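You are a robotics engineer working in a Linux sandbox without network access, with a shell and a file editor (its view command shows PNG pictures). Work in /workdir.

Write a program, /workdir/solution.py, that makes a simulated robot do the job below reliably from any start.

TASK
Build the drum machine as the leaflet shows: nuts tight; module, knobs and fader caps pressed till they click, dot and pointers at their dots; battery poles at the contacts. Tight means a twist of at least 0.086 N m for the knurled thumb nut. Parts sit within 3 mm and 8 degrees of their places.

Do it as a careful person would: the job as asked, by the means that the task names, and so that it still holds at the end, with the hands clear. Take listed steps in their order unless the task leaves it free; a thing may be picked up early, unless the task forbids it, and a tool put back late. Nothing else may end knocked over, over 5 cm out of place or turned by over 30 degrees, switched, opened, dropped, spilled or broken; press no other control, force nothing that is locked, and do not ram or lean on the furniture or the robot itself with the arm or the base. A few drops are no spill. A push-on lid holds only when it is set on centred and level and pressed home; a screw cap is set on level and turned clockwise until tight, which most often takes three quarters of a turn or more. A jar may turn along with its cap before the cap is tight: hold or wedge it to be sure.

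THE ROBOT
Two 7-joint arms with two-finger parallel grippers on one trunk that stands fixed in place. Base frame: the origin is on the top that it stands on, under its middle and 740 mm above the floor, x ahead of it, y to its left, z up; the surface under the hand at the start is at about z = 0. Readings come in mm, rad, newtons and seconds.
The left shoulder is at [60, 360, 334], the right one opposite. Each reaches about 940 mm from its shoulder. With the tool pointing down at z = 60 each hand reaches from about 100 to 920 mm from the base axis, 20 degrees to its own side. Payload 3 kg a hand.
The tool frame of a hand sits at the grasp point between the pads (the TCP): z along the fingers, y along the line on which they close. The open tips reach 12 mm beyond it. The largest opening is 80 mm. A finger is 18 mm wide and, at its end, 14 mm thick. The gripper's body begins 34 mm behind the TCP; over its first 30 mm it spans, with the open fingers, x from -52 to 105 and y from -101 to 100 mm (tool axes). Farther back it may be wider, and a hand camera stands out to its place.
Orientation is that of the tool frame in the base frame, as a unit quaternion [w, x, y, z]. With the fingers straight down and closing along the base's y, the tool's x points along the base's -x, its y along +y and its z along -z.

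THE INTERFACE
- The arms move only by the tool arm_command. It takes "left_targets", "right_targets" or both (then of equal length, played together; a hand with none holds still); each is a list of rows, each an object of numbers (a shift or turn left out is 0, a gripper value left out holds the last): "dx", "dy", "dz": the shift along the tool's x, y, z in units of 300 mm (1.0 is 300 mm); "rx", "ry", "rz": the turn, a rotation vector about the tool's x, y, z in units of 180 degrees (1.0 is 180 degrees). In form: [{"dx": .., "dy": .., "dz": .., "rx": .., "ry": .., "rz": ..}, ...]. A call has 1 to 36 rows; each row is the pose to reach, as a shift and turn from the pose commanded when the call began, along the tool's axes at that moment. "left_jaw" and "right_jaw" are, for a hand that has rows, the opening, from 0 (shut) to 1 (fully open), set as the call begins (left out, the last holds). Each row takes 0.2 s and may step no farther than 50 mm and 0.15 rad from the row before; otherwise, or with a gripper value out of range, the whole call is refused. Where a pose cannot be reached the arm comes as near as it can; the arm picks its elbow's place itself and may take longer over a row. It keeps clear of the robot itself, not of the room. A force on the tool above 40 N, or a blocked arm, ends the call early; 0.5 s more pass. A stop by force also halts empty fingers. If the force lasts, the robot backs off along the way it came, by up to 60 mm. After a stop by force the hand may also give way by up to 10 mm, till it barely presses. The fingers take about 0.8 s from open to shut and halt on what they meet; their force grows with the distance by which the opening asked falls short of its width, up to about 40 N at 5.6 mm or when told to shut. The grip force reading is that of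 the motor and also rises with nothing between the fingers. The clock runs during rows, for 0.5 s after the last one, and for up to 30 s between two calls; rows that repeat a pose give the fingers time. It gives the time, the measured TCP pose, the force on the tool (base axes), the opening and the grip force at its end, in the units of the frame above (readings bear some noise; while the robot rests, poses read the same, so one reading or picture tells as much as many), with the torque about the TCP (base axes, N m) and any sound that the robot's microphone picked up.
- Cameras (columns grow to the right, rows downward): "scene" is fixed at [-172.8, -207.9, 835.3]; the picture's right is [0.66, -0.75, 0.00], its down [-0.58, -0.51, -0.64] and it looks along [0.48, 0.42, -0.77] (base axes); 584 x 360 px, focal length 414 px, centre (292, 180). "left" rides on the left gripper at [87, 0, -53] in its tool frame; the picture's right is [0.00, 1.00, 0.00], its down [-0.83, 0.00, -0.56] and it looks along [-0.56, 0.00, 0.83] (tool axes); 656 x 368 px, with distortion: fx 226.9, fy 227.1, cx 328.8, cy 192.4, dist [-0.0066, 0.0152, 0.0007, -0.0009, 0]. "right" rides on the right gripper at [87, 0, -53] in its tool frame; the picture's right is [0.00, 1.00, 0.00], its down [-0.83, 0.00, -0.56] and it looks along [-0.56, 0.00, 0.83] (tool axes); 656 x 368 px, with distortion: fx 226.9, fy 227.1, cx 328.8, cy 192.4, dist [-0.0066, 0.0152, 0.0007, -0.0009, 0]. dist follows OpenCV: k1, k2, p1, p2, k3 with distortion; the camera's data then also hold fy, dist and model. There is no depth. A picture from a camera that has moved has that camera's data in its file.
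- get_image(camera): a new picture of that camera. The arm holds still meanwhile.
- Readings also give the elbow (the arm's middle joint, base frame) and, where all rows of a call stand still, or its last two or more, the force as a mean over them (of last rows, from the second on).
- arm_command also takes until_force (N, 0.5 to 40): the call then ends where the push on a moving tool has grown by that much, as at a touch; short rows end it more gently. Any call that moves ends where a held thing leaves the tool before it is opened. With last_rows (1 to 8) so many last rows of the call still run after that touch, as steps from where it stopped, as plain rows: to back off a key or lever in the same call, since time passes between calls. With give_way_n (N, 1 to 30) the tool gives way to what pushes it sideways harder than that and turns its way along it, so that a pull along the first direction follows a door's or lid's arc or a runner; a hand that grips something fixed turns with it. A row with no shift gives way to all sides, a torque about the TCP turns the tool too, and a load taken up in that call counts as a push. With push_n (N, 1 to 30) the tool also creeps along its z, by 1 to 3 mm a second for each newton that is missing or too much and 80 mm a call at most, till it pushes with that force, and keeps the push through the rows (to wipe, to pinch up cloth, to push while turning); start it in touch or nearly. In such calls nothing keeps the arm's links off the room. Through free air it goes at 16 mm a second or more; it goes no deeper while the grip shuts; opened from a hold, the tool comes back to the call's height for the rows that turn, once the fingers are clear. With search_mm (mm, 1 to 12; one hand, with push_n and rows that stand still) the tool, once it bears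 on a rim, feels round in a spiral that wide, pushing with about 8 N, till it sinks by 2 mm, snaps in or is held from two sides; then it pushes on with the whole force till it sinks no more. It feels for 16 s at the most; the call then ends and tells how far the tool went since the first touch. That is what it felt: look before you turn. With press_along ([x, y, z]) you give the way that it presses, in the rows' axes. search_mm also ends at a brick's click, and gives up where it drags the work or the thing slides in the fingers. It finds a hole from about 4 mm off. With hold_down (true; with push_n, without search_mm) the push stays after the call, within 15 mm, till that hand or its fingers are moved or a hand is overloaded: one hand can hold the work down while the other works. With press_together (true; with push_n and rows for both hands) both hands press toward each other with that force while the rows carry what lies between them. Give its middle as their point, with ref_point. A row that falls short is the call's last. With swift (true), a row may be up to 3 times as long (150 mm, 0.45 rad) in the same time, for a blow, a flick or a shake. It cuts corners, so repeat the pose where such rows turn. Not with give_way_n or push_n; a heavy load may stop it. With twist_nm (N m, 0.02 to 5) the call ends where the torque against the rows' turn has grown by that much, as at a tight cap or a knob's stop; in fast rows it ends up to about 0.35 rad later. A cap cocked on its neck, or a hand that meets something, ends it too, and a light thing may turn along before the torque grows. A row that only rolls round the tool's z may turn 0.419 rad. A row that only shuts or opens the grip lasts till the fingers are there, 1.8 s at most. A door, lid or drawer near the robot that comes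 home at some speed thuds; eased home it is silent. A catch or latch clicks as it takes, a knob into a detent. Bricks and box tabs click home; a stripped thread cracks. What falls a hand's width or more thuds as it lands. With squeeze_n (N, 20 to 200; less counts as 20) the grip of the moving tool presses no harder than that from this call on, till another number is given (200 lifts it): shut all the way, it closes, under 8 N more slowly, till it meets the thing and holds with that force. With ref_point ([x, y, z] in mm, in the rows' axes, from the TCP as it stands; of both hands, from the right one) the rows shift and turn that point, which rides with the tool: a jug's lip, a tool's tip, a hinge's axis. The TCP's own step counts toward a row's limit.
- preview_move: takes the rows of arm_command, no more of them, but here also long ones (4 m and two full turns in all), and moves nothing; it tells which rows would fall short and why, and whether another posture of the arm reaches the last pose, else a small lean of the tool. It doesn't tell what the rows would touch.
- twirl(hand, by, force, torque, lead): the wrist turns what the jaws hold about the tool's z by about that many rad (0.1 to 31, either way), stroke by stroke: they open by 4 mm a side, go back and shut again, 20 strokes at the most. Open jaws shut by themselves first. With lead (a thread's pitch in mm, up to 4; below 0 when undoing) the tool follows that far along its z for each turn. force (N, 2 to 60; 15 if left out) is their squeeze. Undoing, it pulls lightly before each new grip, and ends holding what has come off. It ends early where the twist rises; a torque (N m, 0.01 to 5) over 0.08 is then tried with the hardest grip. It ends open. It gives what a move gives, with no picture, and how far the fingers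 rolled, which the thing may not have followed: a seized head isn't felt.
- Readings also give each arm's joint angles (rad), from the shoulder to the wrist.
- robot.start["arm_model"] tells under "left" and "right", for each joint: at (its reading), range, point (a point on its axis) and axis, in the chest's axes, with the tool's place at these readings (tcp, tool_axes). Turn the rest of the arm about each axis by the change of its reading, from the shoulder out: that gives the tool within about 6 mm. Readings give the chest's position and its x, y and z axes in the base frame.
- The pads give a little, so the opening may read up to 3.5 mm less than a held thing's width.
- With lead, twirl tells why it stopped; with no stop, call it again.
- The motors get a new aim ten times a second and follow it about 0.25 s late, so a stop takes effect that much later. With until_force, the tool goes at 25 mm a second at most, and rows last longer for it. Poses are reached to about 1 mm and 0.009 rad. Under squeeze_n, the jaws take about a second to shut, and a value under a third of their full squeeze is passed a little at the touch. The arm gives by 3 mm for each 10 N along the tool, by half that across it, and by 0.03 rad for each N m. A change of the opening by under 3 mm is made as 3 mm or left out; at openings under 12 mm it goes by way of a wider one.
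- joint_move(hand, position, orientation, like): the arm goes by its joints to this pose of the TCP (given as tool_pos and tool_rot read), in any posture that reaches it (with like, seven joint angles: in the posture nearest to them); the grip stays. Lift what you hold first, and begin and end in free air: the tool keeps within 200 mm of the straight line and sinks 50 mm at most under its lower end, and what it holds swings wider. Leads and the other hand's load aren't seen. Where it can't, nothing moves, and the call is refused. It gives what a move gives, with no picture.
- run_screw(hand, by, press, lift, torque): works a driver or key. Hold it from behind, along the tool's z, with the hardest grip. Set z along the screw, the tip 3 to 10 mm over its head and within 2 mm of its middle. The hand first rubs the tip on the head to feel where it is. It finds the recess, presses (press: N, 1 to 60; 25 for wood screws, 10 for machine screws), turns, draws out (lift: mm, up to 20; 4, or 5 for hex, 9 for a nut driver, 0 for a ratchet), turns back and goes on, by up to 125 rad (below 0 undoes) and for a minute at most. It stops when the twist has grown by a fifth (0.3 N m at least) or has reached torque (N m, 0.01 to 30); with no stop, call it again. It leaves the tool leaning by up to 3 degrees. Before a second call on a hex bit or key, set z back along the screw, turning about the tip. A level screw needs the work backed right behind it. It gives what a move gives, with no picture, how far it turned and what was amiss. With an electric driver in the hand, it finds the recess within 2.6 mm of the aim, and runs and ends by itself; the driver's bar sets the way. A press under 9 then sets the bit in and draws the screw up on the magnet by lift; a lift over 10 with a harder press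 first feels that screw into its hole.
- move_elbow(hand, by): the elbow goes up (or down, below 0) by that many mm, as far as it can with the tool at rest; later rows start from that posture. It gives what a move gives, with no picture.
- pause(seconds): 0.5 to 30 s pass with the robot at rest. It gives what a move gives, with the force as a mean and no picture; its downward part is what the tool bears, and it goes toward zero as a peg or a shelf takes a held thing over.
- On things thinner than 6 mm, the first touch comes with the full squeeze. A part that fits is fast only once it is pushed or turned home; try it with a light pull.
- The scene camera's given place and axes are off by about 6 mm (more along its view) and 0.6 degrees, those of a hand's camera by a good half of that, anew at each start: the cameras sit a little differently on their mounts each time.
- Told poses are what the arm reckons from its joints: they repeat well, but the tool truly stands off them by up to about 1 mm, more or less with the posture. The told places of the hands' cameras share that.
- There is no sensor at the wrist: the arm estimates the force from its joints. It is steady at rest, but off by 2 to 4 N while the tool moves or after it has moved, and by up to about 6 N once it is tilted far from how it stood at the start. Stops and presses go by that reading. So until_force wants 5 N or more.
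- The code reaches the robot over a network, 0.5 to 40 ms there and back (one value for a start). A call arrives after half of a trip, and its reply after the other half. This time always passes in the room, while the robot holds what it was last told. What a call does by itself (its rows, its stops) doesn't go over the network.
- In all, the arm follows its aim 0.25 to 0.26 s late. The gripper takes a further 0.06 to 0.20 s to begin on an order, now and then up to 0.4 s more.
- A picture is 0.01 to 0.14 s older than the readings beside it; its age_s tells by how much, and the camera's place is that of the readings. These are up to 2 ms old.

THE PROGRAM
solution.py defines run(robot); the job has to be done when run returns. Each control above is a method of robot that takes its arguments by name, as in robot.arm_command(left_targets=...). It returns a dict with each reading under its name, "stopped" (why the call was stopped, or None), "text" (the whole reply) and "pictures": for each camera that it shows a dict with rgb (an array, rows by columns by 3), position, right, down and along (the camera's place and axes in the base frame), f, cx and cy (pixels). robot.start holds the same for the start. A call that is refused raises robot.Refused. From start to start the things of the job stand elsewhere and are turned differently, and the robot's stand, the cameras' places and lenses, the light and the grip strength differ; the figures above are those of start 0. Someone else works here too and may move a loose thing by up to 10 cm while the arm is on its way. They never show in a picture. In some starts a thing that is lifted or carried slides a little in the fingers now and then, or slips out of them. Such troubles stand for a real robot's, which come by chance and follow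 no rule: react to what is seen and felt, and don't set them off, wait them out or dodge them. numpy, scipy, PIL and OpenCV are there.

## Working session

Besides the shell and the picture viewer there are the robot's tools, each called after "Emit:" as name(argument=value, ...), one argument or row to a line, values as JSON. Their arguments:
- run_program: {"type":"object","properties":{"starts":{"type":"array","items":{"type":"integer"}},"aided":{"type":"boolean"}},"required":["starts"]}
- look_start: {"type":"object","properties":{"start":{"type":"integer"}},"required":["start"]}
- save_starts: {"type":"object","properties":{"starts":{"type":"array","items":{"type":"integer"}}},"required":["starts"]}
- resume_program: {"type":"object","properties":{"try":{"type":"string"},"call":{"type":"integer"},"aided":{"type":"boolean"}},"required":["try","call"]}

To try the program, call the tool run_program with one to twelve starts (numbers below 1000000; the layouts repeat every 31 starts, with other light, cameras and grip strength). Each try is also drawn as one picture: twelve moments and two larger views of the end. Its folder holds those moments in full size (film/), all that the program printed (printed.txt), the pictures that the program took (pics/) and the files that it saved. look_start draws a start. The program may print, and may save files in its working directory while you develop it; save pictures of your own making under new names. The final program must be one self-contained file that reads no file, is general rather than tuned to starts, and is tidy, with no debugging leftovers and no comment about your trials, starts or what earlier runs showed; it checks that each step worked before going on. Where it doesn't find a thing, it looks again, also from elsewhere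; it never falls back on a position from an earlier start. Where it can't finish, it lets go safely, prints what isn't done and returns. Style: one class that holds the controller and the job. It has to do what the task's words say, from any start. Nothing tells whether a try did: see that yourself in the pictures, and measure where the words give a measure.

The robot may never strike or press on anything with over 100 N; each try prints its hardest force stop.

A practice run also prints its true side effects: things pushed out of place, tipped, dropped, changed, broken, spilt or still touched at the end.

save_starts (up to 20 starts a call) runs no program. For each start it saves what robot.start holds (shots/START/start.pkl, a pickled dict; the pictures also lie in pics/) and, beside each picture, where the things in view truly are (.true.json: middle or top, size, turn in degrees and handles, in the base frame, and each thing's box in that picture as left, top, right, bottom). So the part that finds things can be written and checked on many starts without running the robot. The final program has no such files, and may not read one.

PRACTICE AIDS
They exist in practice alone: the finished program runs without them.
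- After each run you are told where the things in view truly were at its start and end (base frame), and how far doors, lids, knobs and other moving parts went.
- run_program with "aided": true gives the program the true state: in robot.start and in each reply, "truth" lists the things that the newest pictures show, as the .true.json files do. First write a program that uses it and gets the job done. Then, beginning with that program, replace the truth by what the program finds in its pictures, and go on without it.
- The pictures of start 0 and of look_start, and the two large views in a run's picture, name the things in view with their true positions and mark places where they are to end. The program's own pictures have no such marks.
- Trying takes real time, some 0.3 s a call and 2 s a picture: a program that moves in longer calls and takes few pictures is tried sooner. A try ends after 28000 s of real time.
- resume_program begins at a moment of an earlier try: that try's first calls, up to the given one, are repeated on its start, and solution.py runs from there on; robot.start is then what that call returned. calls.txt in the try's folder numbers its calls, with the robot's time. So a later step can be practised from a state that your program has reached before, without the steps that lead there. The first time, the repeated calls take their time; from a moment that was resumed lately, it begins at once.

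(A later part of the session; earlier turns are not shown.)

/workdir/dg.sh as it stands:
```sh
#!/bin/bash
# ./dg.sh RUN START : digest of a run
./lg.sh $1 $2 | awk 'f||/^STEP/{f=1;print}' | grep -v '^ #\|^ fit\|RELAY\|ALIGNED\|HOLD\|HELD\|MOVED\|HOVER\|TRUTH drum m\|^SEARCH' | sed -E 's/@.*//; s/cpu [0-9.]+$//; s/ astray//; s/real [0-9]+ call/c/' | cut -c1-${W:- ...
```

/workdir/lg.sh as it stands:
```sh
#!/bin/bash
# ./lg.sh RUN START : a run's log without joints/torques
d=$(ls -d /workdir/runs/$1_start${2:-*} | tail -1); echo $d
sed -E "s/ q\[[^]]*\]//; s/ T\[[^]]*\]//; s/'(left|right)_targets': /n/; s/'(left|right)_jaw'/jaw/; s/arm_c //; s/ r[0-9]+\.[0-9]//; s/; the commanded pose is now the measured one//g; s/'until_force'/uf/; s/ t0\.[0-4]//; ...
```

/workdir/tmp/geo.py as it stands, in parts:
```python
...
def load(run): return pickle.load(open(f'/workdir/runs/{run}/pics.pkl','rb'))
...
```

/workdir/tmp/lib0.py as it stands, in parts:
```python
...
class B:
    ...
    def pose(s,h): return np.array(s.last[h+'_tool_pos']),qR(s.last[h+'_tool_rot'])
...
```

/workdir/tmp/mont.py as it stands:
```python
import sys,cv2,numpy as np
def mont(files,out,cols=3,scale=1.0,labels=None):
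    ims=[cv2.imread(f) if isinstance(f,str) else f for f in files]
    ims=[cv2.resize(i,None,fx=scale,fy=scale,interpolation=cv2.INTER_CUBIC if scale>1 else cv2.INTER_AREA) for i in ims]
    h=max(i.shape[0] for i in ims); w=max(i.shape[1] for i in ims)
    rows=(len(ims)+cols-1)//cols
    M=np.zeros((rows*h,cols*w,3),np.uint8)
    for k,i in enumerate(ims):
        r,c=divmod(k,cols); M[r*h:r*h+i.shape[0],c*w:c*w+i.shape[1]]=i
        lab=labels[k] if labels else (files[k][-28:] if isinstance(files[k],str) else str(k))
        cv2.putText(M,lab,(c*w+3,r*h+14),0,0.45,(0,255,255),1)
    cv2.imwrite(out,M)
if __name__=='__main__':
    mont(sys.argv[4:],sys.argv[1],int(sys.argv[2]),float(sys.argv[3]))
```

```bash
cd /workdir/tmp && python3 - <<'E'
from off import *
D=pickle.load(open('knobs.pkl','rb'))
for o in D:
    if o.name.split()[0] in('88:115','119:157','121:135','101:112','101:113'): print(o.name,o.pose[:3,3],o.v.tool[:3,3])
E
cd ..; ./lg.sh 041 119 | grep -A6 'pic 157 '
```

```text
88:115 seat [319.23  68.1    0.13] [388.9  17.6  91.4]
101:112 point [ 380.48 -140.98   41.3 ] [ 381.1 -141.9   58. ]
101:113 point [ 380.2  -140.89   41.17] [ 381.  -141.6   58. ]
119:157 seat [306.35  96.8    0.17] [378.7  48.4  91.8]
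121:135 seat [263.93 122.9   -0.54] [325.  183.9  91.9]
 #777 pic 157 right seat knob
 fit 2 3 [379.11 48.46 75.88] y-83.9 d [0.26 -0.15 0.16 -0.02 0.01 5.12] 29 0.83
 fit 1 3 [379.15 48.44 75.7 ] y-86.6 d [0.04 -0.03 -0.18 0.01 -0. -2.66] 21 1.0
 HOLD knob [0.73 -0.44 0.49 0.01 -0. -1.55]
 fit 2 3 [306.25 96.71 0. ] y-85.0 d [-0.29 -0.19 0. 0. 0. -0.02] 78 0.92
 fit 1 6 [306.35 96.8 0.17] y-85.0 d [0.1 0.08 0.17 0.08 -0.04 -0.03] 79 1.0
 #778 r {uf: 12, n3} -> [378.2 48.5 72.6] y-119.2 F[1.9, 0.0, 0.3] w18.2 g28.2 t1453
```

```bash
cd /workdir; W=150 ./dg.sh 041 117 | grep -v '^ TRUTH [^r]*$' | sed -n '8,95p'
```

```text
STEP 2 pad red t238 c 139
 REFUSED joint_move {} joint_move was refused: it found no way there; nothing moved
 REFUSED joint_move {} joint_move was refused: it found no way there; nothing moved
 INSERTED pad foot-rest -0.8 off [1.36 1.04 3.75 0.2 -0.24 0.03]
 ONSEAT pad [1.19 3.15 2.18 0. 0. 0.38]
 TRUTH red drum pad [255.0, 384.0, 40.0] -110.0 9 [28.0, 53.0]
TROUBLE attempt the pad does not sit right 
STEP 2 pad red t282 c 164
REGRIP
 ONSEAT pad [2.45 -0.94 5.69 0. 0. -5.24]
TROUBLE attempt the pad has to be taken anew 
STEP 2 pad red t322 c 187
 REFUSED joint_move {} joint_move was refused: it found no way there; nothing moved
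 REFUSED joint_move {} joint_move was refused: it found no way there; nothing moved
TROUBLE attempt the left hand did not arrive: it fell short 
STEP 2 pad red t348 c 199
TROUBLE attempt the pad has to be taken anew 
STEP 2 pad red t362 c 206
TROUBLE attempt neither hand can bring the pad to its seat 
STEP 2 pad red t411 c 234
TROUBLE attempt neither hand can bring the pad to its seat 
STEP 2 pad red t453 c 260
 REFUSED joint_move {} joint_move was refused: it found no way there; nothing moved
 REFUSED joint_move {} joint_move was refused: it found no way there; nothing moved
 INSERTED pad foot-rest -0.4 off [-0.01 0.43 4.11 -0.03 -0.18 -0.14]
 ONSEAT pad [-0.21 0.08 -0.01 -0. 0. 0.09]
 TRUTH red drum pad [251.0, 382.0, 37.0] -111.0 0 [28.0, 46.0]
STEP 3 pad blue t483 c 278
 INSERTED pad foot-rest 3.5 off [0.26 0.05 8.01 0.03 -0.02 -0.02]
 ONSEAT pad [0.08 0.22 3.02 0. 0. 0.29]
 TRUTH blue drum pad [235.0, 343.0, 37.0] 70.0 0 [28.0, 46.0]
STEP 4 pad yellow t522 c 302
 INSERTED pad foot-rest 3.4 off [0.06 0.25 7.86 0.08 -0.08 -0.04]
 ONSEAT pad [0. 0.01 0.61 0. 0. 0.02]
 TRUTH yellow drum pad [220.0, 303.0, 37.0] 159.0 0 [28.0, 46.0]
STEP 5 pad blue t548 c 322
 INSERTED pad foot-rest -0.3 off [0.05 -0.22 4.19 -0.04 0.11 -0.15]
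 ONSEAT pad [0.27 -0.1 -0.2 -0. 0. 0.23]
 TRUTH blue drum pad [294.0, 366.0, 37.0] -111.0 0 [28.0, 46.0]
STEP 6 pad yellow t578 c 345
 INSERTED pad foot-rest -0.6 off [-0.51 0.35 3.92 0. 0.2 -0.16]
 ONSEAT pad [-0.09 0.04 0.86 0. 0. -0.13]
 TRUTH yellow drum pad [278.0, 327.0, 37.0] -111.0 0 [28.0, 46.0]
STEP 7 pad red t603 c 364
 INSERTED pad foot-rest -0.6 off [-0.17 0.16 3.94 0.3 0.18 -0.16]
 ONSEAT pad [-0.01 0. 1.17 -0. 0. -0.35]
 TRUTH red drum pad [263.0, 286.0, 37.0] 69.0 0 [28.0, 46.0]
STEP 8 plate cream t664 c 402
 REFUSED arm_command {n2} the plate slipped out of the fingers
TROUBLE attempt the plate slipped out of the fingers 
SLIP plate from [216.67 616.82] at [234.3 639.5 94.8]
STEP 8 plate cream t686 c 414
 REFUSED joint_move {} joint_move was refused: it found no way there; nothing moved
 ONSEAT battery [0.44 0.19 -0.26 0. 0. -1.18]
 ONSEAT pad [0.11 0.05 0.22 0. 0. -0.16]
 ONSEAT pad [-0.04 -0.02 0.5 -0. -0. 0.28]
 ONSEAT pad [-0.13 -0.06 0.26 -0. -0. 0.21]
 ONSEAT pad [-0.32 -0.14 -0.19 0. 0. -0.12]
 ONSEAT pad [0.19 0.08 0.24 -0. -0. 0.23]
 ONSEAT pad [0.24 0.11 -0.27 -0. -0. 0.36]
 INSERTED plate foot-rest -0.1 off [-0.13 -0.1 -0.07 -0.02 -0.01 0.1 ]
 ONSEAT plate [0.01 0.03 -0.12 0.01 0.04 0.16]
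STEP 9 nut yellow t774 c 473
 INSERTED nut foot-rest 0.5 off [0.04 0.04 5.02 0.21 -0.03 0.18]
 ONSEAT nut [-0.2 -0.29 0.48 0. 0. 0. ]
 TRUTH knurled thumb nut [398.0, 379.0, 45.0] 3.0 0 [39.0, 51.0]
STEP 10 nut yellow t883 c 515
 INSERTED nut foot-rest 0.7 off [0.05 -0.34 5.22 -0.1 -0.17 0.15]
 ONSEAT nut [-0.03 -0.33 -0.03 0. 0. 0. ]
 TRUTH knurled thumb nut [192.0, 261.0, 45.0] 108.0 0 [39.0, 51.0]
STEP 11 nut yellow t1085 c 613
 REFUSED joint_move {} the nut slipped out of the fingers
TROUBLE attempt the nut slipped out of the fingers 
SLIP nut from [259.52 -19.34] at [259.3 -19.9 89.8]
NEW nut yellow [376.48 -63.82] 0.77
 TRUTH knurled thumb nut [433.0, -90.0, 6.0] -85.0 0 [0.0, 12.0]
 TRUTH knurled thumb nut [398.0, 379.0, 45.0] 3.0 0 [39.0, 51.0]
 TRUTH knurled thumb nut [375.0, -63.0, 9.0] -86.0 90 [-4.0, 21.0]
 TRUTH knurled thumb nut [192.0, 261.0, 45.0] 108.0 0 [39.0, 51.0]
STEP 11 nut yellow t1125 c 639
EXAMINED True nut [374.48 -63.31 9.17] up [-1. 0. 0.01] True 
 TRUTH knurled thumb nut [375.0, -63.0, 9.0] -86.0 90 [-4.0, 21.0]
 STRAYPICK right [377.14 -60.21 17.19] y-130.6 t27.0 -27.0 48 32.6 17.3
EXAMINED True nut [195.54 60.2 9.11] up [-0. 1. -0.04] True 
 TRUTH knurled thumb nut [197.0, 61.0, 9.0] 45.0 90 [-4.0, 21.0]
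 STRAYPICK right [192.34 63.36 16.91] y135.3 t30.0 30.0 -34 29.1 7.0
TROUBLE attempt there is no room to set the nut down 
STEP 11 nut yellow t1204 c 686
```

```bash
cd /workdir && ./lg.sh 041 117 | awk '/^STEP 2/{p=1} /^STEP 3/{p=0} p' | grep -v '^ fit' | cut -c1-175 | sed -n '1,125p'
```

```text
STEP 2 pad red t238 real 287 call 139
 HOVER left [277.77 120.93 0. ] y12.0 grip [0. 0. 23.] y-90.0 t0.0 w 42 cost 1.2
 #140 joint r {} -> [622.7 -96.1 563.9] y22.4 F[0.3, 1.6, -0.7] w29.2 g0.0 t243 
 #141 joint r {} -> [328.5 -793.6 664.6] y-54.6 t6.1 F[0.1, 2.5, -0.3] w29.2 g0.0 t246 
 #142 joint l {} -> [534.3 466.1 431.5] y2.1 F[-1.1, 0.9, 0.1] w55.9 g0.0 t249 
 #143 joint l {} -> [277.8 121. 98.4] y-78.1 F[1.7, 0.1, -1.9] w55.9 g0.2 t251 
 #144 l {n1} -> [277.9 120.9 98.3] y-78.0 F[1.6, -0.1, -2.2] w55.9 g0.1 t252 
 #145 pic 34 left hover pad
MOVED pad red [277.77 120.93] [286.17 119.62]
 HOVER left [285.25 120.45 0. ] y33.6 grip [0. 0. 23.] y-90.0 t0.0 w 42 cost 0.4
 #146 joint l {} -> [285.6 120.4 98. ] y-56.5 F[-1.4, -0.6, -1.1] w55.9 g0.0 t256 
 #147 l {n1} -> [285.6 120.4 98.1] y-56.6 F[-1.5, -0.6, -1.0] w55.9 g0.1 t257 
 #148 pic 35 left hover pad
MOVED pad blue [488.54 202.95] [498.58 205.87]
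 #149 l {uf: 12, n4, jaw: 42.0} -> [285. 120.6 23.4] y-56.1 F[-1.5, 1.4, 0.5] w41.8 g0.1 t261 
 #150 l {'squeeze_n': 200, n1, jaw: 0.0} -> [284.9 120.6 23.5] y-55.5 F[-1.3, 2.6, 1.4] w27.8 g28.9 t262 
 #151 pic 36 left grasp pad
 HELD [-0.48 -0.38 22.49] y-89.7
 #152 l {n2} -> [284.9 120.6 98.2] y-55.5 F[-1.0, 2.2, -3.5] w27.8 g28.9 t263 
 REFUSED joint_move {} joint_move was refused: it found no way there; nothing moved
 #153 joint l {} -> [308.2 145.7 164.7] y-55.6 t3.9 F[-0.9, 0.0, -1.4] w27.8 g29.3 t265 
 #154 l {n3} -> [285.3 190.7 143.3] y-55.7 F[-1.4, 2.0, -0.4] w27.8 g28.8 t266 
 REFUSED joint_move {} joint_move was refused: it found no way there; nothing moved
 #155 l {n18} -> [377. 313.7 131.6] y-175.5 t18.2 F[1.9, 0.6, -1.6] w27.8 g29.4 t270 
 #156 l {n5} -> [319.8 383.9 130.1] y159.5 F[-0.8, 2.8, -0.6] w27.8 g29.3 t272 
 #157 l {n3} -> [249.5 383.5 84.6] y159.4 F[-1.0, 1.7, 0.5] w27.8 g29.0 t273 
 #158 l {n1} -> [249.6 383.7 84.8] y159.4 F[-0.9, 1.8, 0.1] w27.8 g29.3 t274 
 #159 pic 37 left seat pad
 HOLD pad [-0.17 -0.46 -0.41 -0. -0. -0. ]
 #160 l {uf: 12, n3} -> [251.7 383.7 63.6] y159.4 F[-0.8, 1.9, -1.6] w27.8 g29.3 t276 
 #161 l {uf: 9, n5} -> [253.1 385.2 55.2] y159.3 F[-5.7, 5.2, 10.3] w27.8 g28.7 t278 STOP stopped in row 5 (left hand): TOUCH 
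 INSERTED pad foot-rest -0.8 off [1.36 1.04 3.75 0.2 -0.24 0.03]
 #162 l {n1, jaw: 32.8} -> [254.6 385.3 55. ] y159.3 F[-1.9, 1.7, -0.8] w32.9 g0.0 t280 
 #163 l {n4} -> [254.2 385.8 97.4] y159.3 F[-1.4, 2.5, -0.8] w32.9 g0.0 t282 
 #164 pic 38 left verify pad
 ONSEAT pad [1.19 3.15 2.18 0. 0. 0.38]
 TRUTH drum machine case [295.0, 320.0, 26.0] -111.0 0 [0.0, 52.0]
 TRUTH red drum pad [255.0, 384.0, 40.0] -110.0 9 [28.0, 53.0]
TROUBLE attempt the pad does not sit right @ ['_verify', '_verify', '_misgive']
STEP 2 pad red t282 real 346 call 164
REGRIP
 #165 l {n1} -> [283.9 366.9 101.5] y159.4 t1.2 F[-2.8, 1.9, -1.4] w32.9 g0.0 t283 
 #166 joint l {} -> [324.4 315.7 97.5] y159.0 F[-0.2, 3.6, -0.8] w32.9 g0.0 t284 
 #167 joint l {} -> [346.5 464.9 231.1] y-159.9 F[-0.5, 0.1, 1.5] w32.9 g0.2 t287 
 #168 joint l {} -> [283.3 727.6 719. ] y54.5 t5.0 F[-0.1, 1.4, -1.9] w32.9 g0.1 t291 
 #169 joint r {} -> [510.9 -242.8 598.9] y2.2 F[0.2, 1.8, 1.0] w29.2 g0.0 t296 
 #170 joint r {} -> [323.7 341.4 158.8] y65.2 t11.8 F[-0.5, 0.3, -1.1] w29.2 g0.1 t298 
 #171 r {n3} -> [252.2 382.7 98.3] y68.9 F[1.8, 2.0, 1.4] w29.2 g0.0 t300 
 #172 r {n1} -> [251.8 382.7 98.3] y69.0 F[1.0, 1.6, 1.3] w29.2 g0.0 t301 
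 #173 pic 39 right regrip pad
 ONSEAT pad [2.45 -0.94 5.69 0. 0. -5.24]
 #174 r {uf: 12, n3, jaw: 35.0} -> [251.6 381.4 56.4] y63.6 F[0.3, 2.8, 2.0] w35.1 g0.1 t304 
 #175 r {'squeeze_n': 200, n1, jaw: 0.0} -> [251.6 381.5 56.7] y63.6 F[0.2, 3.3, 2.4] w27.8 g29.1 t304 
 #176 pic 40 right grasp pad
 HELD [0.46 0.05 23.2 ] y179.8
 #177 r {n4} -> [252.2 381.7 97. ] y63.6 F[0.6, 1.0, -0.9] w27.8 g29.0 t306 
RELAY right pad
 #178 l {n1} -> [286.6 744.6 708.9] y54.3 t6.3 F[0.1, 2.3, -0.6] w32.9 g0.0 t309 
 #179 r {n3} -> [294.5 349.9 111.6] y46.4 t3.6 F[-0.3, 1.9, -0.3] w27.8 g29.1 t311 
 #180 joint r {} -> [371.1 327.1 167.4] y27.1 F[-0.9, 0.8, -1.9] w27.8 g29.1 t313 
 #181 joint r {} -> [459. 299.8 98. ] y0.1 F[1.1, 1.6, 0.6] w27.8 g28.9 t314 
 #182 r {n1} -> [459.1 299.6 98.2] y0.1 F[1.2, 1.4, 0.8] w27.8 g28.6 t315 
 #183 pic 41 right setdown
MOVED pad blue [498.58 205.87] [489.63 200.83]
 #184 r {uf: 12, n2} -> [459.2 299. 32.7] y0.1 F[0.2, 1.0, 0.1] w27.8 g29.2 t318 
 #185 r {uf: 8, n6} -> [459.7 299.9 28.1] y-0.0 F[-0.6, 1.2, -0.6] w27.8 g29.1 t320 STOP stopped in row 6 (right hand): TOUCH 
 #186 r {n1, jaw: 35.8} -> [459.7 299.9 28. ] y-0.0 F[-0.4, 0.9, -1.4] w35.9 g0.1 t321 
 #187 r {n4} -> [459.4 299.5 96.6] y-0.0 F[-1.6, 2.5, 1.2] w35.9 g0.0 t322 
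TROUBLE attempt the pad has to be taken anew @ ['_deliver', '_deliver']
STEP 2 pad red t322 real 398 call 187
 HOVER left [460.21 299.89 0. ] y-179.8 grip [0. 0. 23.] y180.0 t0.0 w 42 cost 0.5
 #188 joint r {} -> [654. -131.9 567.7] y-13.0 F[-0.2, 1.6, 1.0] w35.9 g0.0 t328 
 #189 joint r {} -> [319.4 -790.2 669.4] y-54.4 t6.4 F[-0.8, 0.5, -0.4] w35.9 g0.1 t330 
 #190 joint l {} -> [505.8 431.2 212. ] y13.6 F[-0.3, 1.6, 1.1] w32.9 g0.0 t334 
 #191 joint l {} -> [459.8 300.2 97.6] y0.3 F[-0.6, 1.1, -0.2] w32.9 g0.0 t335 
 #192 l {n1} -> [459.8 300.2 97.7] y0.3 F[-0.4, 1.0, -0.2] w32.9 g0.1 t336 
 #193 pic 42 left hover pad
 #194 l {uf: 12, n4, jaw: 42.0} -> [463.5 299.9 23.1] y0.8 F[-1.4, 1.1, 0.8] w41.8 g0.0 t340 
 #195 l {'squeeze_n': 200, n1, jaw: 0.0} -> [463.5 299.9 23.3] y0.8 F[-1.4, 0.9, 0.6] w27.8 g29.0 t340 
 #196 pic 43 left grasp pad
 HELD [-0.33 0.05 22.34] y180.0
 #197 l {n2} -> [462.8 299.9 97.8] y0.8 F[-0.8, 0.5, -0.1] w27.8 g28.8 t341 
 #198 joint l {} -> [519.7 582.9 184.7] y-92.0 t31.1 F[-0.2, 1.8, -0.7] w27.8 g28.2 t344 
 REFUSED joint_move {} joint_move was refused: it found no way there; nothing moved
 REFUSED joint_move {} joint_move was refused: it found no way there; nothing moved
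 #199 l {n18} -> [437.4 464.4 129.1] y-154.5 t19.4 F[0.0, 0.4, -2.4] w27.8 g28.8 t348 left hand out of reach, approached as far as the arm can: row 12 (row 12: the arm would m
TROUBLE attempt the left hand did not arrive: it fell short @ ['_deliver', '_deliver', '_view_from', '_travel', '_cover', '_follow', '_expect_at']
STEP 2 pad red t348 real 435 call 199
RELAY left pad
 #200 joint l {} -> [439.9 460.2 97.1] y-90.2 F[0.6, 1.5, -1.6] w27.8 g28.7 t354 
 #201 l {n1} -> [439.9 460.1 97.1] y-90.2 F[0.6, 1.5, -1.6] w27.8 g28.9 t354 
 #202 pic 44 left setdown
 #203 l {uf: 12, n2} -> [440.3 460. 32.1] y-90.2 F[-1.0, 0.2, 0.1] w27.8 g29.3 t358 
 #204 l {uf: 8, n6} -> [440.1 460.1 23.3] y-90.2 F[-2.2, 0.4, -0.9] w27.8 g28.9 t360 STOP stopped in row 6 (left hand): TOUCH 
 #205 l {n1, jaw: 35.8} -> [440.1 460.1 23.3] y-90.2 F[-2.0, 0.4, -1.5] w35.9 g0.1 t361 
 #206 l {n4} -> [439.3 459.9 96.6] y-90.2 F[-0.8, 2.4, -1.2] w35.9 g0.1 t362 
TROUBLE attempt the pad has to be taken anew @ ['_deliver', '_deliver']
STEP 2 pad red t362 real 457 call 206
 #207 joint r {} -> [339.6 -801.5 654.7] y-54.6 t5.0 F[-1.4, 2.7, 0.3] w35.9 g0.1 t365 
 #208 joint l {} -> [109.7 -56.7 115. ] y-179.9 F[0.7, 0.9, 0.0] w35.9 g0.0 t368 
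 #209 l {n1} -> [109.9 -56.6 115. ] y-179.9 F[0.7, 0.9, -0.1] w35.9 g0.1 t369 
 #210 pic 45 left recover
 #211 joint l {} -> [113.5 -60.8 160.4] y-16.7 F[-0.6, 1.9, -1.1] w35.9 g0.0 t374 
 #212 joint l {} -> [109.6 -57. 114.8] y-0.0 F[-0.9, 0.1, 0.7] w35.9 g0.2 t375 
 #213 l {n1} -> [109.5 -57.3 114.9] y-0.0 F[-0.8, 0.4, 0.9] w35.9 g0.0 t376 
 #214 pic 46 left recover
 #215 joint l {} -> [179.4 -57.1 114.9] y-0.1 F[0.8, 0.7, -1.5] w35.9 g0.1 t377 
 #216 joint l {} -> [109.7 -57.4 114.6] y90.2 F[-1.8, 1.6, -0.1] w35.9 g0.0 t383 
 #217 l {n1} -> [109.7 -57.4 114.5] y90.2 F[-1.8, 1.5, -0.1] w35.9 g0.0 t384 
 #218 pic 47 left recover
 #219 joint l {} -> [116.2 -70.4 115.9] y141.5 F[-0.4, 2.2, -1.3] w35.9 g0.1 t386 
 #220 joint l {} -> [109.8 -57.6 114.9] y-90.0 F[0.5, 3.1, -1.2] w35.9 g0.1 t390 
 #221 l {n1} -> [109.8 -57.6 114.8] y-90.1 F[0.5, 3.2, -1.2] w35.9 g0.0 t391 
 #222 pic 48 left recover
 #223 joint l {} -> [439.8 460.9 114.5] y45.0 F[-1.7, -0.1, -0.6] w35.9 g0.1 t395 
 #224 l {n1} -> [440.1 460.5 114.5] y44.9 F[-1.7, 0.0, -0.7] w35.9 g0.0 t396 
 #225 pic 49 left recover
 #226 joint l {} -> [440. 460.6 114.9] y-135.0 F[0.6, 2.3, 0.0] w35.9 g0.1 t401 
 #227 l {n1} -> [440. 460.5 114.8] y-134.8 F[0.6, 2.2, -0.1] w35.9 g0.1 t402 
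 #228 pic 50 left recover
 #229 joint l {} -> [440.3 460.5 114.5] y-45.2 F[0.4, 2.3, 1.2] w35.9 g0.0 t405 
 #230 l {n1} -> [440.2 460.6 114.5] y-45.3 F[0.6, 2.3, 1.2] w35.9 g0.1 t405 
 #231 pic 51 left recover
 #232 joint l {} -> [440.2 460.3 114.7] y135.0 F[0.5, -0.4, -3.0] w35.9 g0.0 t410 
 #233 l {n1} -> [440.2 460.2 114.7] y134.8 F[0.5, -0.3, -3.0] w35.9 g0.1 t411 
```

```bash
cd /workdir && for s in 101 117 119 121; do ./lg.sh 041 $s | grep -n "squeeze_n': 200.* w3[12]\." | head -3; done; ./lg.sh 041 101 | grep -n 'TROUBLE\|SLIP\|EXAMINED\|STRAY' | cut -c1-140
```

```text
472: #293 l {'squeeze_n': 200, n1, jaw: 0.0} -> [234.5 -267.3 22.7] y87.9 t30.0 F[-0.9, 1.0, -0.8] w31.9 g28.2 t480 STOP stopped in row 1 (left hand): the force on the tool passed its limit at 40 N| stopped in row 1 (left hand): the force on the tool passed its limit at 40 N (the readings are from after the stop)
510: #320 l {'squeeze_n': 200, n1, jaw: 0.0} -> [501.7 461. 20.2] y46.3 t27.1 F[-1.3, 0.0, 1.1] w31.9 g27.8 t525
529: #334 l {'squeeze_n': 200, n1, jaw: 0.0} -> [454.8 527.7 22.7] y-43.9 F[-0.7, 0.7, 0.5] w32.3 g28.0 t550
173:TROUBLE attempt the battery does not sit right @ ['_verify', '_verify', '_misgive']
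336:TROUBLE attempt there is no room to set the pad down @ ['_fetch', '_set_down', '_set_down']
522:TROUBLE attempt the right hand has no clear way @ ['_deliver', '_deliver', '_view_from', '_travel', '_route']
1017:TROUBLE attempt the knob does not turn to its dot @ ['_point', '_point']
```

```bash
cd /workdir && ./lg.sh 041 101 | sed -n '462,570p' | grep -v MOVED | cut -c1-165
```

```text
 fit 1 6 [255.55 243.8 0.19] y-75.0 d [-1.7 0.04 0.19 0.07 -0.07 -0.18] 369 1.0
 #267 r {uf: 12, n4, jaw: 29.8} -> [283.7 251.5 17.3] y105.0 F[0.5, 0.6, -0.4] w29.7 g0.1 t435 
 #268 r {'squeeze_n': 200, n1, jaw: 0.0} -> [283.8 251.5 17.3] y105.0 F[-0.7, -0.8, 2.5] w17.8 g35.8 t436 
 #269 pic 63 right grasp plate
 fit 1 6 [255.01 243.39 0.21] y-75.1 d [-0.83 -0.49 0.02 0.02 0.05 -0.06] 294 1.0
 HELD [-0.44 29.91 17.08] y-180.0
 #270 r {n2} -> [285.5 250.8 92.8] y104.1 t1.1 F[4.3, 1.9, -4.9] w18.2 g35.9 t437 
 #271 r {n2} -> [314.8 201.8 107.1] y101.7 t1.0 F[0.4, 0.6, -3.2] w17.8 g36.5 t438 
 #272 joint r {} -> [342.1 -87.1 136.7] y89.2 F[-0.7, 1.7, -2.8] w17.8 g36.0 t440 
 #273 joint r {} -> [342. -86.8 91.9] y89.4 F[1.0, 0.0, -1.7] w17.8 g35.7 t441 
 #274 r {n1} -> [341.9 -86.7 92. ] y89.2 F[1.3, 0.1, -1.7] w17.8 g36.0 t442 
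 #275 pic 64 right seat plate
 fit 1 6 [312.09 -78.11 76.17] y-90.8 t32.5 d [-0.03 0.04 -0.79 2.55 -0.76 0.03] 49 0.17
 fit 1 6 [312.23 -80.15 75.2 ] y-90.9 t20.9 d [0.15 0.72 -0.58 0.97 0.8 -0.1 ] 33 0.11
 fit 1 6 [312.07 -85.18 76.95] y-90.8 t8.1 d [0.04 -1.42 1.87 -1.87 -0.66 -0.03] 43 0.16
 fit 1 6 [313.14 -86.31 74.89] y-89.0 t3.1 d [1.15 0.42 -0.01 -2.97 0.31 1.83] 41 0.13
 fit 1 6 [312.27 -89.48 73.33] y-90.8 t15.0 d [0.31 0.2 -1.91 -4.87 -0.66 -0.01] 278 0.89
 fit 1 6 [312.27 -89.49 73.33] y-90.8 t15.0 d [0.35 3.04 -2.76 5.12 -0.8 0.07] 278 0.89
 fit 1 6 [311.51 -95.02 77.73] y-90.7 t30.2 d [-0.37 0.18 0.32 -0.16 -0.24 0.14] 40 0.13
 HOLD plate [0.27 -2.75 -1.57 -14.86 -0.52 -0.09]
 #276 joint r {} -> [341.5 -86.8 136.7] y89.4 F[-1.0, -1.6, -2.9] w17.8 g35.9 t443 
 #277 joint r {} -> [342.4 -99.1 138.2] y89.0 t14.2 F[-0.9, 0.8, -3.5] w17.8 g35.7 t445 
 #278 joint r {} -> [342.1 -99.3 93.3] y89.0 t15.0 F[-1.1, 0.1, -3.3] w17.8 g36.1 t446 
 #279 r {n1} -> [342.1 -99.3 93.5] y89.0 t15.0 F[-1.2, 0.1, -3.4] w17.8 g35.9 t447 
 #280 pic 65 right seat plate
 fit 1 6 [310.8 -87.48 77.31] y-92.8 t29.1 d [-1.68 0.32 -1.2 -1.12 -0.06 -1.28] 37 0.12
 fit 1 6 [313.63 -93.25 78.19] y-91.3 t17.8 d [1.23 -2.61 1.35 -2.47 -0.64 0.11] 60 0.2
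 fit 1 6 [312.94 -95.34 76.5 ] y-91.1 t8.1 d [0.61 -1.61 0.81 -2.11 -0. 0.26] 75 0.24
 fit 1 6 [312.04 -97.01 74.94] y-91.1 d [-0.23 -0.04 -0.15 -0.01 0.1 0.09] 263 0.84
 fit 1 6 [310.83 -101.72 75.18] y-91.3 t9.4 d [-1.38 -1.46 0.11 0.4 -1.05 -0.21] 49 0.16
 fit 1 6 [311.97 -103.61 76.62] y-91.3 t18.2 d [-0.18 -0.1 1. 1.56 -0.06 -0.29] 42 0.13
 fit 1 6 [313.81 -106.96 75.97] y-88.9 t30.6 d [1.7 -0.35 -0.74 -0.81 0.91 1.98] 45 0.13
 HOLD plate [-0.23 -0.04 -0.15 -0.01 0.1 0.09]
 #281 r {uf: 12, n3} -> [341.9 -89.3 74.4] y89.1 t14.8 F[-2.0, -0.3, -2.3] w17.8 g35.7 t449 
 ALIGNED [-0.02 0.09 0.2 -0.07 -0.05 0.06]
 #282 r {uf: 9, n10} -> [341.7 -89. 54.7] y89.0 t14.8 F[-0.6, 0.6, -1.7] w17.8 g36.3 t451 
 INSERTED plate foot-rest 0.1 off [-0.18 0.21 0.1 0.06 0.06 -0.14]
 #283 r {n1, jaw: 25.8} -> [341.6 -89.1 53.5] y89.1 t14.8 F[0.1, 0.6, -1.8] w25.7 g0.1 t452 
 #284 r {n4} -> [342.3 -100.4 97.4] y89.1 t14.8 F[0.1, 1.1, -1.6] w25.7 g0.0 t454 
 #285 pic 66 right verify plate
 fit 1 6 [312.21 -86.91 36.08] y-91.1 d [0.33 0.19 0.17 0. -0.07 -0.15] 372 0.98
 ONSEAT plate [0.33 0.19 0.17 0. -0.07 -0.15]
 TRUTH drum machine case [313.0, -88.0, 26.0] -91.0 0 [0.0, 52.0]
 TRUTH face plate [313.0, -87.0, 45.0] -91.0 0 [36.0, 54.0]
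STEP 9 nut yellow t454 real 574 call 285
 HOVER right [581.05 -409.64 0. ] y-0.0 grip [0. 0. 15.] y120.0 t0.0 w 29 cost 0.3
 #286 joint r {} -> [513.5 -404.1 216.5] y113.8 F[-0.6, 0.7, -1.5] w25.7 g0.0 t458 
 #287 joint r {} -> [581.4 -409.9 89.6] y120.1 F[0.3, -0.1, -1.9] w25.7 g0.0 t460 
 #288 r {n1} -> [581.3 -409.9 89.6] y120.1 F[0.2, -0.3, -1.8] w25.7 g0.0 t461 
 #289 pic 67 right hover nut
NEW knob black [543.35 -313.9 ] 0.61
 fit 2 2 [580.91 -409.41 0. ] y-0.0 d [-0.14 0.23 0. 0. 0. 0. ] 48 1.0
 fit 1 2 [580.89 -409.41 0. ] y-0.0 d [-0.01 -0. 0. 0. 0. 0. ] 24 1.0
 #290 r {uf: 12, n4, jaw: 29.4} -> [580.7 -409.4 15.3] y120.1 F[-1.1, 0.6, -0.3] w29.7 g0.0 t465 
 #291 r {'squeeze_n': 200, n1, jaw: 0.0} -> [580.7 -409.4 15.5] y120.1 F[-0.9, 0.5, 0.4] w17.2 g36.5 t466 
 #292 pic 68 right grasp nut
 fit 2 2 [580.14 -409.76 -0.13] y-0.0 d [-0.34 0.19 -0.55 0. 0. 0. ] 31 0.82
 fit 1 2 [580.18 -409.8 -0.03] y-0.0 d [0.05 -0.04 0.09 0. 0. 0. ] 24 1.0
 HELD [0.52 0.4 15.53] y120.1
 #293 r {n2} -> [580.7 -409.9 89.7] y120.1 F[-1.5, 0.9, -1.9] w17.2 g36.0 t467 
TROUBLE attempt the right hand has no clear way @ ['_deliver', '_deliver', '_view_from', '_travel', '_route']
 #294 r {n3} -> [580.5 -409.2 120. ] y120.1 F[-1.0, 1.3, 1.3] w17.2 g36.0 t472 
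STEP 9 nut yellow t472 real 596 call 294
 #295 joint r {} -> [497.9 -399.5 251.2] y112.6 F[-0.8, 1.2, -0.8] w17.2 g36.3 t475 
 #296 joint r {} -> [387.9 4.6 90.4] y179.1 F[1.4, 0.2, -2.1] w17.2 g36.2 t477 
 #297 r {n1} -> [388.2 4.4 90.4] y179.0 F[1.2, 0.1, -2.2] w17.2 g36.1 t478 
 #298 pic 69 right seat nut
 fit 2 2 [388.33 4.06 75.57] y58.9 d [-0. -0.13 0.2 0. 0. 0. ] 32 0.86
 fit 1 2 [388.33 4.11 75.59] y58.9 d [0. 0.05 0.02 0. 0. 0. ] 24 1.0
 HOLD nut [0.01 0.42 0.72 0. 0. 0. ]
 fit 2 3 [311.96 -86.96 0. ] y-91.1 d [0.08 0.13 0. 0. 0. -0.2 ] 281 0.93
 fit 1 6 [312.13 -86.85 0.1 ] y-91.1 d [0.17 0.11 0.1 0.05 -0.07 -0.01] 206 1.0
 #299 r {uf: 12, n3} -> [388.8 4. 65.9] y179.0 F[-0.4, 0.1, 0.7] w17.2 g36.7 t480 
 ALIGNED [-0.02 -0.16 0.19 0.15 0.1 -0.01]
 #300 r {uf: 9, n5} -> [388.9 3.6 58.9] y179.0 F[0.1, 0.8, 0.6] w16.8 g35.7 t481 STOP stopped in row 5 (right hand): TOUCH 
 INSERTED nut foot-rest 0.3 off [0.12 -0.24 4.81 -0.26 -0.09 0.01]
 #301 r {n1, jaw: 26.4} -> [388.8 3.6 58.8] y179.0 F[0.1, 0.6, 0.3] w27.1 g0.1 t482 
 #302 r {n1} -> [388.6 3.5 56.9] y179.0 F[-0.8, 0.2, -0.4] w27.1 g0.1 t483 
 #303 r {'squeeze_n': 20, n11, jaw: 0.0} -> [388.5 3.9 56.1] y-31.3 F[-1.9, 2.0, -0.2] w16.8 g19.0 t486 
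 #304 r {n12, jaw: 26.4} -> [388.3 4.1 56.4] y-140.3 F[-0.7, 0.5, -1.2] w26.7 g0.0 t490 
 #305 r {'squeeze_n': 20, n13, jaw: 0.0} -> [389.4 3.2 55.9] y-31.0 F[1.3, 0.6, -3.6] w16.8 g17.3 t494 
 #306 r {n12, jaw: 26.4} -> [388.8 3.3 57.1] y-140.8 F[-1.1, -0.1, -0.3] w26.7 g0.1 t498 
 #307 r {'squeeze_n': 20, n13, jaw: 0.0} -> [389.7 2.9 56.1] y-31.3 F[0.9, 0.7, -2.5] w16.8 g17.3 t502 
 #308 r {n12, jaw: 26.4} -> [389.5 3.1 57. ] y-140.6 F[1.8, 0.8, 0.5] w26.7 g0.0 t505 
 #309 r {'squeeze_n': 20, n13, jaw: 0.0} -> [390.1 2.7 56.2] y-31.3 F[0.5, -1.8, 0.3] w16.8 g18.0 t509 
 #310 r {n12, jaw: 26.4} -> [388.9 3.7 56.9] y-140.5 F[0.4, 1.3, -0.4] w26.7 g0.1 t512 
 #311 r {'squeeze_n': 20, n13, jaw: 0.0} -> [389.7 2.9 56.2] y-31.2 F[2.1, -0.5, -0.8] w16.8 g17.0 t516 
 #312 r {n12, jaw: 26.4} -> [388.9 3.2 56.7] y-140.4 F[-0.7, 0.7, -1.7] w26.7 g0.1 t519 
 #313 r {'squeeze_n': 20, n13, jaw: 0.0} -> [389.8 2.6 56. ] y-31.3 F[4.7, 0.0, -0.8] w16.8 g17.4 t523 
 #314 r {n12, jaw: 26.4} -> [389.6 3. 56.7] y-140.6 F[-0.9, 0.3, -2.8] w26.7 g0.1 t526 
 #315 r {'squeeze_n': 20, n13, jaw: 0.0} -> [389.6 2.8 56.1] y-31.6 F[2.9, -0.1, -0.8] w16.8 g17.5 t530 
 #316 r {n12, jaw: 26.4} -> [388.3 2.8 56.2] y-140.3 F[-2.1, 0.2, -1.8] w26.7 g0.0 t533 
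 #317 r {'squeeze_n': 20, n13, jaw: 0.0} -> [389.3 3.3 55.8] y-31.3 F[2.1, 1.0, -0.5] w16.8 g17.7 t537 
 #318 r {n12, jaw: 26.4} -> [388.6 3.3 56.3] y-140.4 F[-0.3, 1.0, -0.5] w26.7 g0.0 t540 
 #319 r {'squeeze_n': 20, n13, jaw: 0.0} -> [388.9 3.4 56.4] y-31.0 F[-0.7, 0.3, -1.3] w16.8 g18.3 t544 
 #320 r {n10, jaw: 26.4} -> [388.8 3. 56.3] y159.3 F[0.0, 1.6, 0.2] w26.7 g0.0 t547 
 #321 r {'squeeze_n': 20, n11, jaw: 0.0} -> [388.9 3.4 56.7] y-31.2 F[0.0, 1.8, 0.0] w17.2 g19.2 t550 
 #322 r {n8, jaw: 26.4} -> [389.3 2.8 56.6] y119.3 F[0.1, -2.2, -1.0] w27.1 g0.0 t553 
 #323 twirl r {'by': np.float64(2.6179938779914944), 'torque': 0.13, 'lead': 0.8} -> [389.3 3.2 56.8] y104.4 F[-0.1, 0.7, 0.4] w27.7 g0.0 t565 STOP the twist at the 
 #324 r {n1, jaw: 36.7} -> [389.3 3.2 56.7] y104.4 F[-0.3, 0.6, 0.4] w37.0 g0.0 t566 
 #325 r {n4} -> [389.4 3.3 97. ] y104.4 F[-2.2, 1.5, -1.8] w37.0 g0.0 t567 
 #326 pic 70 right verify nut
 fit 2 3 [312.13 -86.94 0. ] y-91.1 d [-0. -0.09 0. 0. 0. -0. ] 155 0.83
 fit 1 6 [312.11 -86.87 0.06] y-91.2 d [-0.02 0.07 0.06 0.02 -0.01 -0.08] 117 1.0
 fit 2 2 [388.65 3.4 39.15] y-91.2 d [-0.39 -0.1 -0.46 0. 0. 0. ] 36 0.75
 fit 1 2 [388.63 3.4 39.2 ] y-91.2 d [-0.03 -0.01 0.05 0. 0. 0. ] 24 1.0
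 ONSEAT nut [-0.42 -0.11 0.09 0. 0. 0. ]
 TRUTH drum machine case [313.0, -88.0, 26.0] -91.0 0 [0.0, 52.0]
 TRUTH knurled thumb nut [390.0, 3.0, 45.0] 72.0 0 [39.0, 51.0]
```

```bash
cd /workdir && ./lg.sh 041 119 | sed -n '452,560p' | grep -v 'MOVED\|joint\|{n1} \| fit 2' | cut -c1-135 | head -70
```

```text
 #279 l {n2} -> [232.2 -273.4 114.6] y-171.7 F[-1.9, 1.2, -0.8] w0.0 g21.6 t452 
 #281 l {n18} -> [233.1 -220.6 115. ] y-32.8 F[-2.0, -1.2, -1.8] w0.0 g21.1 t458 
 #282 l {n8} -> [232.8 -206.4 115.5] y0.2 F[-0.6, 0.3, -0.9] w0.0 g21.8 t460 
 #284 pic 66 left examine pad
 #286 l {n15} -> [232.8 -207.1 115. ] y-90.2 F[-1.8, 0.2, -1.2] w0.0 g20.7 t466 
 #288 pic 67 left examine pad
 fit 1 3 [231.27 -276.5 0. ] y178.0 d [0.06 0.22 0. 0. 0. 1.15] 32 0.5
 fit 1 3 [232.65 -269.11 0. ] y177.7 d [0.44 -0.39 0. 0. 0. -3.12] 29 0.45
 fit 1 3 [231.97 -269.38 0. ] y177.8 d [0.76 1.34 0. 0. 0. -3.02] 29 0.45
EXAMINED True pad [234.21 -274.72 9.34] up [0. -0.02 -1. ] astray True cpu 1.8
 #291 pic 68 left examine pad
 STRAYPICK left [234.49 -267.48 21.9 ] y87.8 t30.0 30.0 -34 46.0 12.1
 #292 l {uf: 12, n4, jaw: 46.0} -> [234.3 -267.1 21.6] y87.9 t29.9 F[-1.6, 1.4, 0.7] w46.4 g0.0 t479 
 #293 l {'squeeze_n': 200, n1, jaw: 0.0} -> [234.5 -267.3 22.7] y87.9 t30.0 F[-0.9, 1.0, -0.8] w31.9 g28.2 t480 STOP stopped in row 1 (
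 HELD [0.02 7.16 -4.71] y-90.1 t28.9
 #294 l {n3} -> [236.2 -229.8 96.4] y87.9 t29.9 F[-0.4, 1.2, -2.6] w31.9 g27.8 t481
RELAY left pad
 #298 pic 69 left setdown
 #299 l {uf: 12, n2} -> [524.3 484.4 40.3] y-134.9 t34.1 F[-0.9, 2.5, -0.1] w31.9 g27.9 t493
 #300 l {uf: 8, n7} -> [520.1 480.5 29.2] y-135.0 t33.9 F[0.5, 2.8, 1.5] w31.9 g27.9 t495
 #301 l {n1, jaw: 39.9} -> [520.1 480.5 29.1] y-135.0 t33.9 F[0.1, 2.4, 0.9] w39.9 g0.0 t496
 #302 l {n4} -> [546.6 507.3 97.1] y-135.0 t33.9 F[-2.7, 0.2, -0.9] w39.9 g0.2 t497
 HOVER left [513.96 474.29 0. ] y-44.9 grip [0. 0. 23.] y-0.0 t0.0 w 42 cost 0.3
 #305 pic 70 left hover pad
 fit 1 3 [505.05 467.89 0. ] y-44.1 d [-0.03 -0.35 0. 0. 0. 0.93] 32 0.5
 #308 pic 71 left examine pad
 #311 pic 72 left examine pad
 #314 pic 73 left examine pad
 fit 1 3 [505.18 472.39 0. ] y45.4 d [-0.4 -0.32 0. 0. 0. 4.05] 38 0.59
 fit 1 3 [503.36 459.37 0. ] y46.3 d [-0.21 -0.33 0. 0. 0. 0.93] 39 0.61
 fit 1 3 [498. 464.03 0. ] y49.0 d [0.43 0.32 0. 0. 0. -0.32] 32 0.5
EXAMINED True pad [505.57 464.71 9.77] up [-0.01 0.02 -1. ] astray True cpu 1.5
 TRUTH blue drum pad [505.0, 464.0, 9.0] -134.0 180 [0.0, 18.0]
 #318 pic 74 left examine pad
 STRAYPICK left [501.81 460.77 20.46] y46.3 t27.0 -27.0 48 46.3 5.1
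 #319 l {uf: 12, n4, jaw: 46.3} -> [501.7 461. 20.2] y46.3 t27.0 F[-1.8, 0.0, 1.4] w46.0 g0.1 t524
 #320 l {'squeeze_n': 200, n1, jaw: 0.0} -> [501.7 461. 20.2] y46.3 t27.1 F[-1.3, 0.0, 1.1] w31.9 g27.8 t525
 HELD [-5.51 -0.03 -1.55] y-180.0 t28.0
 #321 l {n3} -> [478.2 435.7 95. ] y46.3 t26.9 F[0.2, 3.0, 0.9] w31.9 g27.6 t526
RELAY left pad
 #325 pic 75 left setdown
 #326 l {uf: 12, n3} -> [465.6 515.1 34.8] y-44.7 t47.9 F[-2.2, 2.1, 1.9] w31.9 g28.2 t537
 #327 l {uf: 8, n7} -> [459.9 520.7 23.9] y-44.7 t47.9 F[-2.1, 2.8, 1.6] w31.9 g28.3 t539
 #328 l {n1, jaw: 39.9} -> [459.9 520.6 23.9] y-45.3 t47.9 F[-2.8, 2.6, 1.8] w40.3 g0.0 t540
 #329 l {n5} -> [498. 481.9 96.9] y-44.9 t48.0 F[-2.9, 1.7, 2.2] w40.3 g0.1 t541
 HOVER left [453.56 526.65 0. ] y-43.9 grip [0. 0. 23.] y-0.0 t0.0 w 42 cost 0.3
 #332 pic 76 left hover pad
 fit 1 3 [454.95 527.81 0. ] y-43.9 d [0.44 0.3 0. 0. 0. -0.94] 47 0.73
 #333 l {uf: 12, n4, jaw: 42.0} -> [454.8 527.7 22.7] y-43.9 F[-0.5, 1.0, 0.5] w42.9 g0.2 t548
 #334 l {'squeeze_n': 200, n1, jaw: 0.0} -> [454.8 527.7 22.7] y-43.9 F[-0.7, 0.7, 0.5] w32.3 g28.0 t550
 #335 pic 77 left grasp pad
 fit 1 2 [455.6 526.56 -2.32] y-43.9 d [0.15 0.03 -0.15 0. 0. 0. ] 18 0.49
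 HELD [-1.37 0.27 25.02] y0.0
 #336 l {n2} -> [454.6 527.6 97.8] y-43.9 F[0.5, 0.9, -0.6] w32.3 g28.1 t550
 #339 pic 78 left seat pad
 fit 1 2 [242.93 93.63 77.27] y-84.9 d [0. 0. -0.01 0. 0. 0. ] 24 0.67
 HOLD pad [0.5 0.04 1.99 0. 0. 0. ]
 fit 1 6 [306.94 100.13 0.19] y-84.6 d [-0.22 0. 0.19 0.02 -0.07 0.09] 154 0.89
 #340 l {uf: 12, n3} -> [242.8 95.7 65.8] y-84.4 F[-0.5, -0.1, 2.3] w31.9 g28.3 t557 STOP stopped in row 3 (left hand): TOUCH | stopped
 INSERTED pad foot-rest 10.2 off [0. 0.32 14.67 -0.03 -0.13 0.12]
TROUBLE attempt the left hand did not arrive: stopped in row 3 (left hand): TOUCH 
 #341 l {n3} -> [242.6 95.6 97.1] y-84.4 t0.5 F[-0.8, 1.6, -2.0] w31.9 g28.1 t558
STEP 6 pad blue t558 real 689 call 341
 #346 pic 79 left seat pad
 fit 1 2 [242.36 94. 75.64] y95.5 d [-0.26 -0.02 0.66 0. 0. 0. ] 21 0.58
 HOLD pad [-0.75 -0.07 0.16 0. -0. 0. ]
 fit 1 6 [306.93 100.15 -0.09] y-84.7 d [0.06 0.05 -0.09 0.1 -0.03 0. ] 172 0.93
 #347 l {uf: 12, n3} -> [244.2 92. 65.9] y95.5 F[-1.8, 0.4, 4.1] w31.9 g28.1 t568 STOP stopped in row 3 (left hand): TOUCH | stopped in
 INSERTED pad foot-rest 10.7 off [-0.09 -0.92 15.18 0.01 -0.17 0.2 ]
TROUBLE attempt the left hand did not arrive: stopped in row 3 (left hand): TOUCH 
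```

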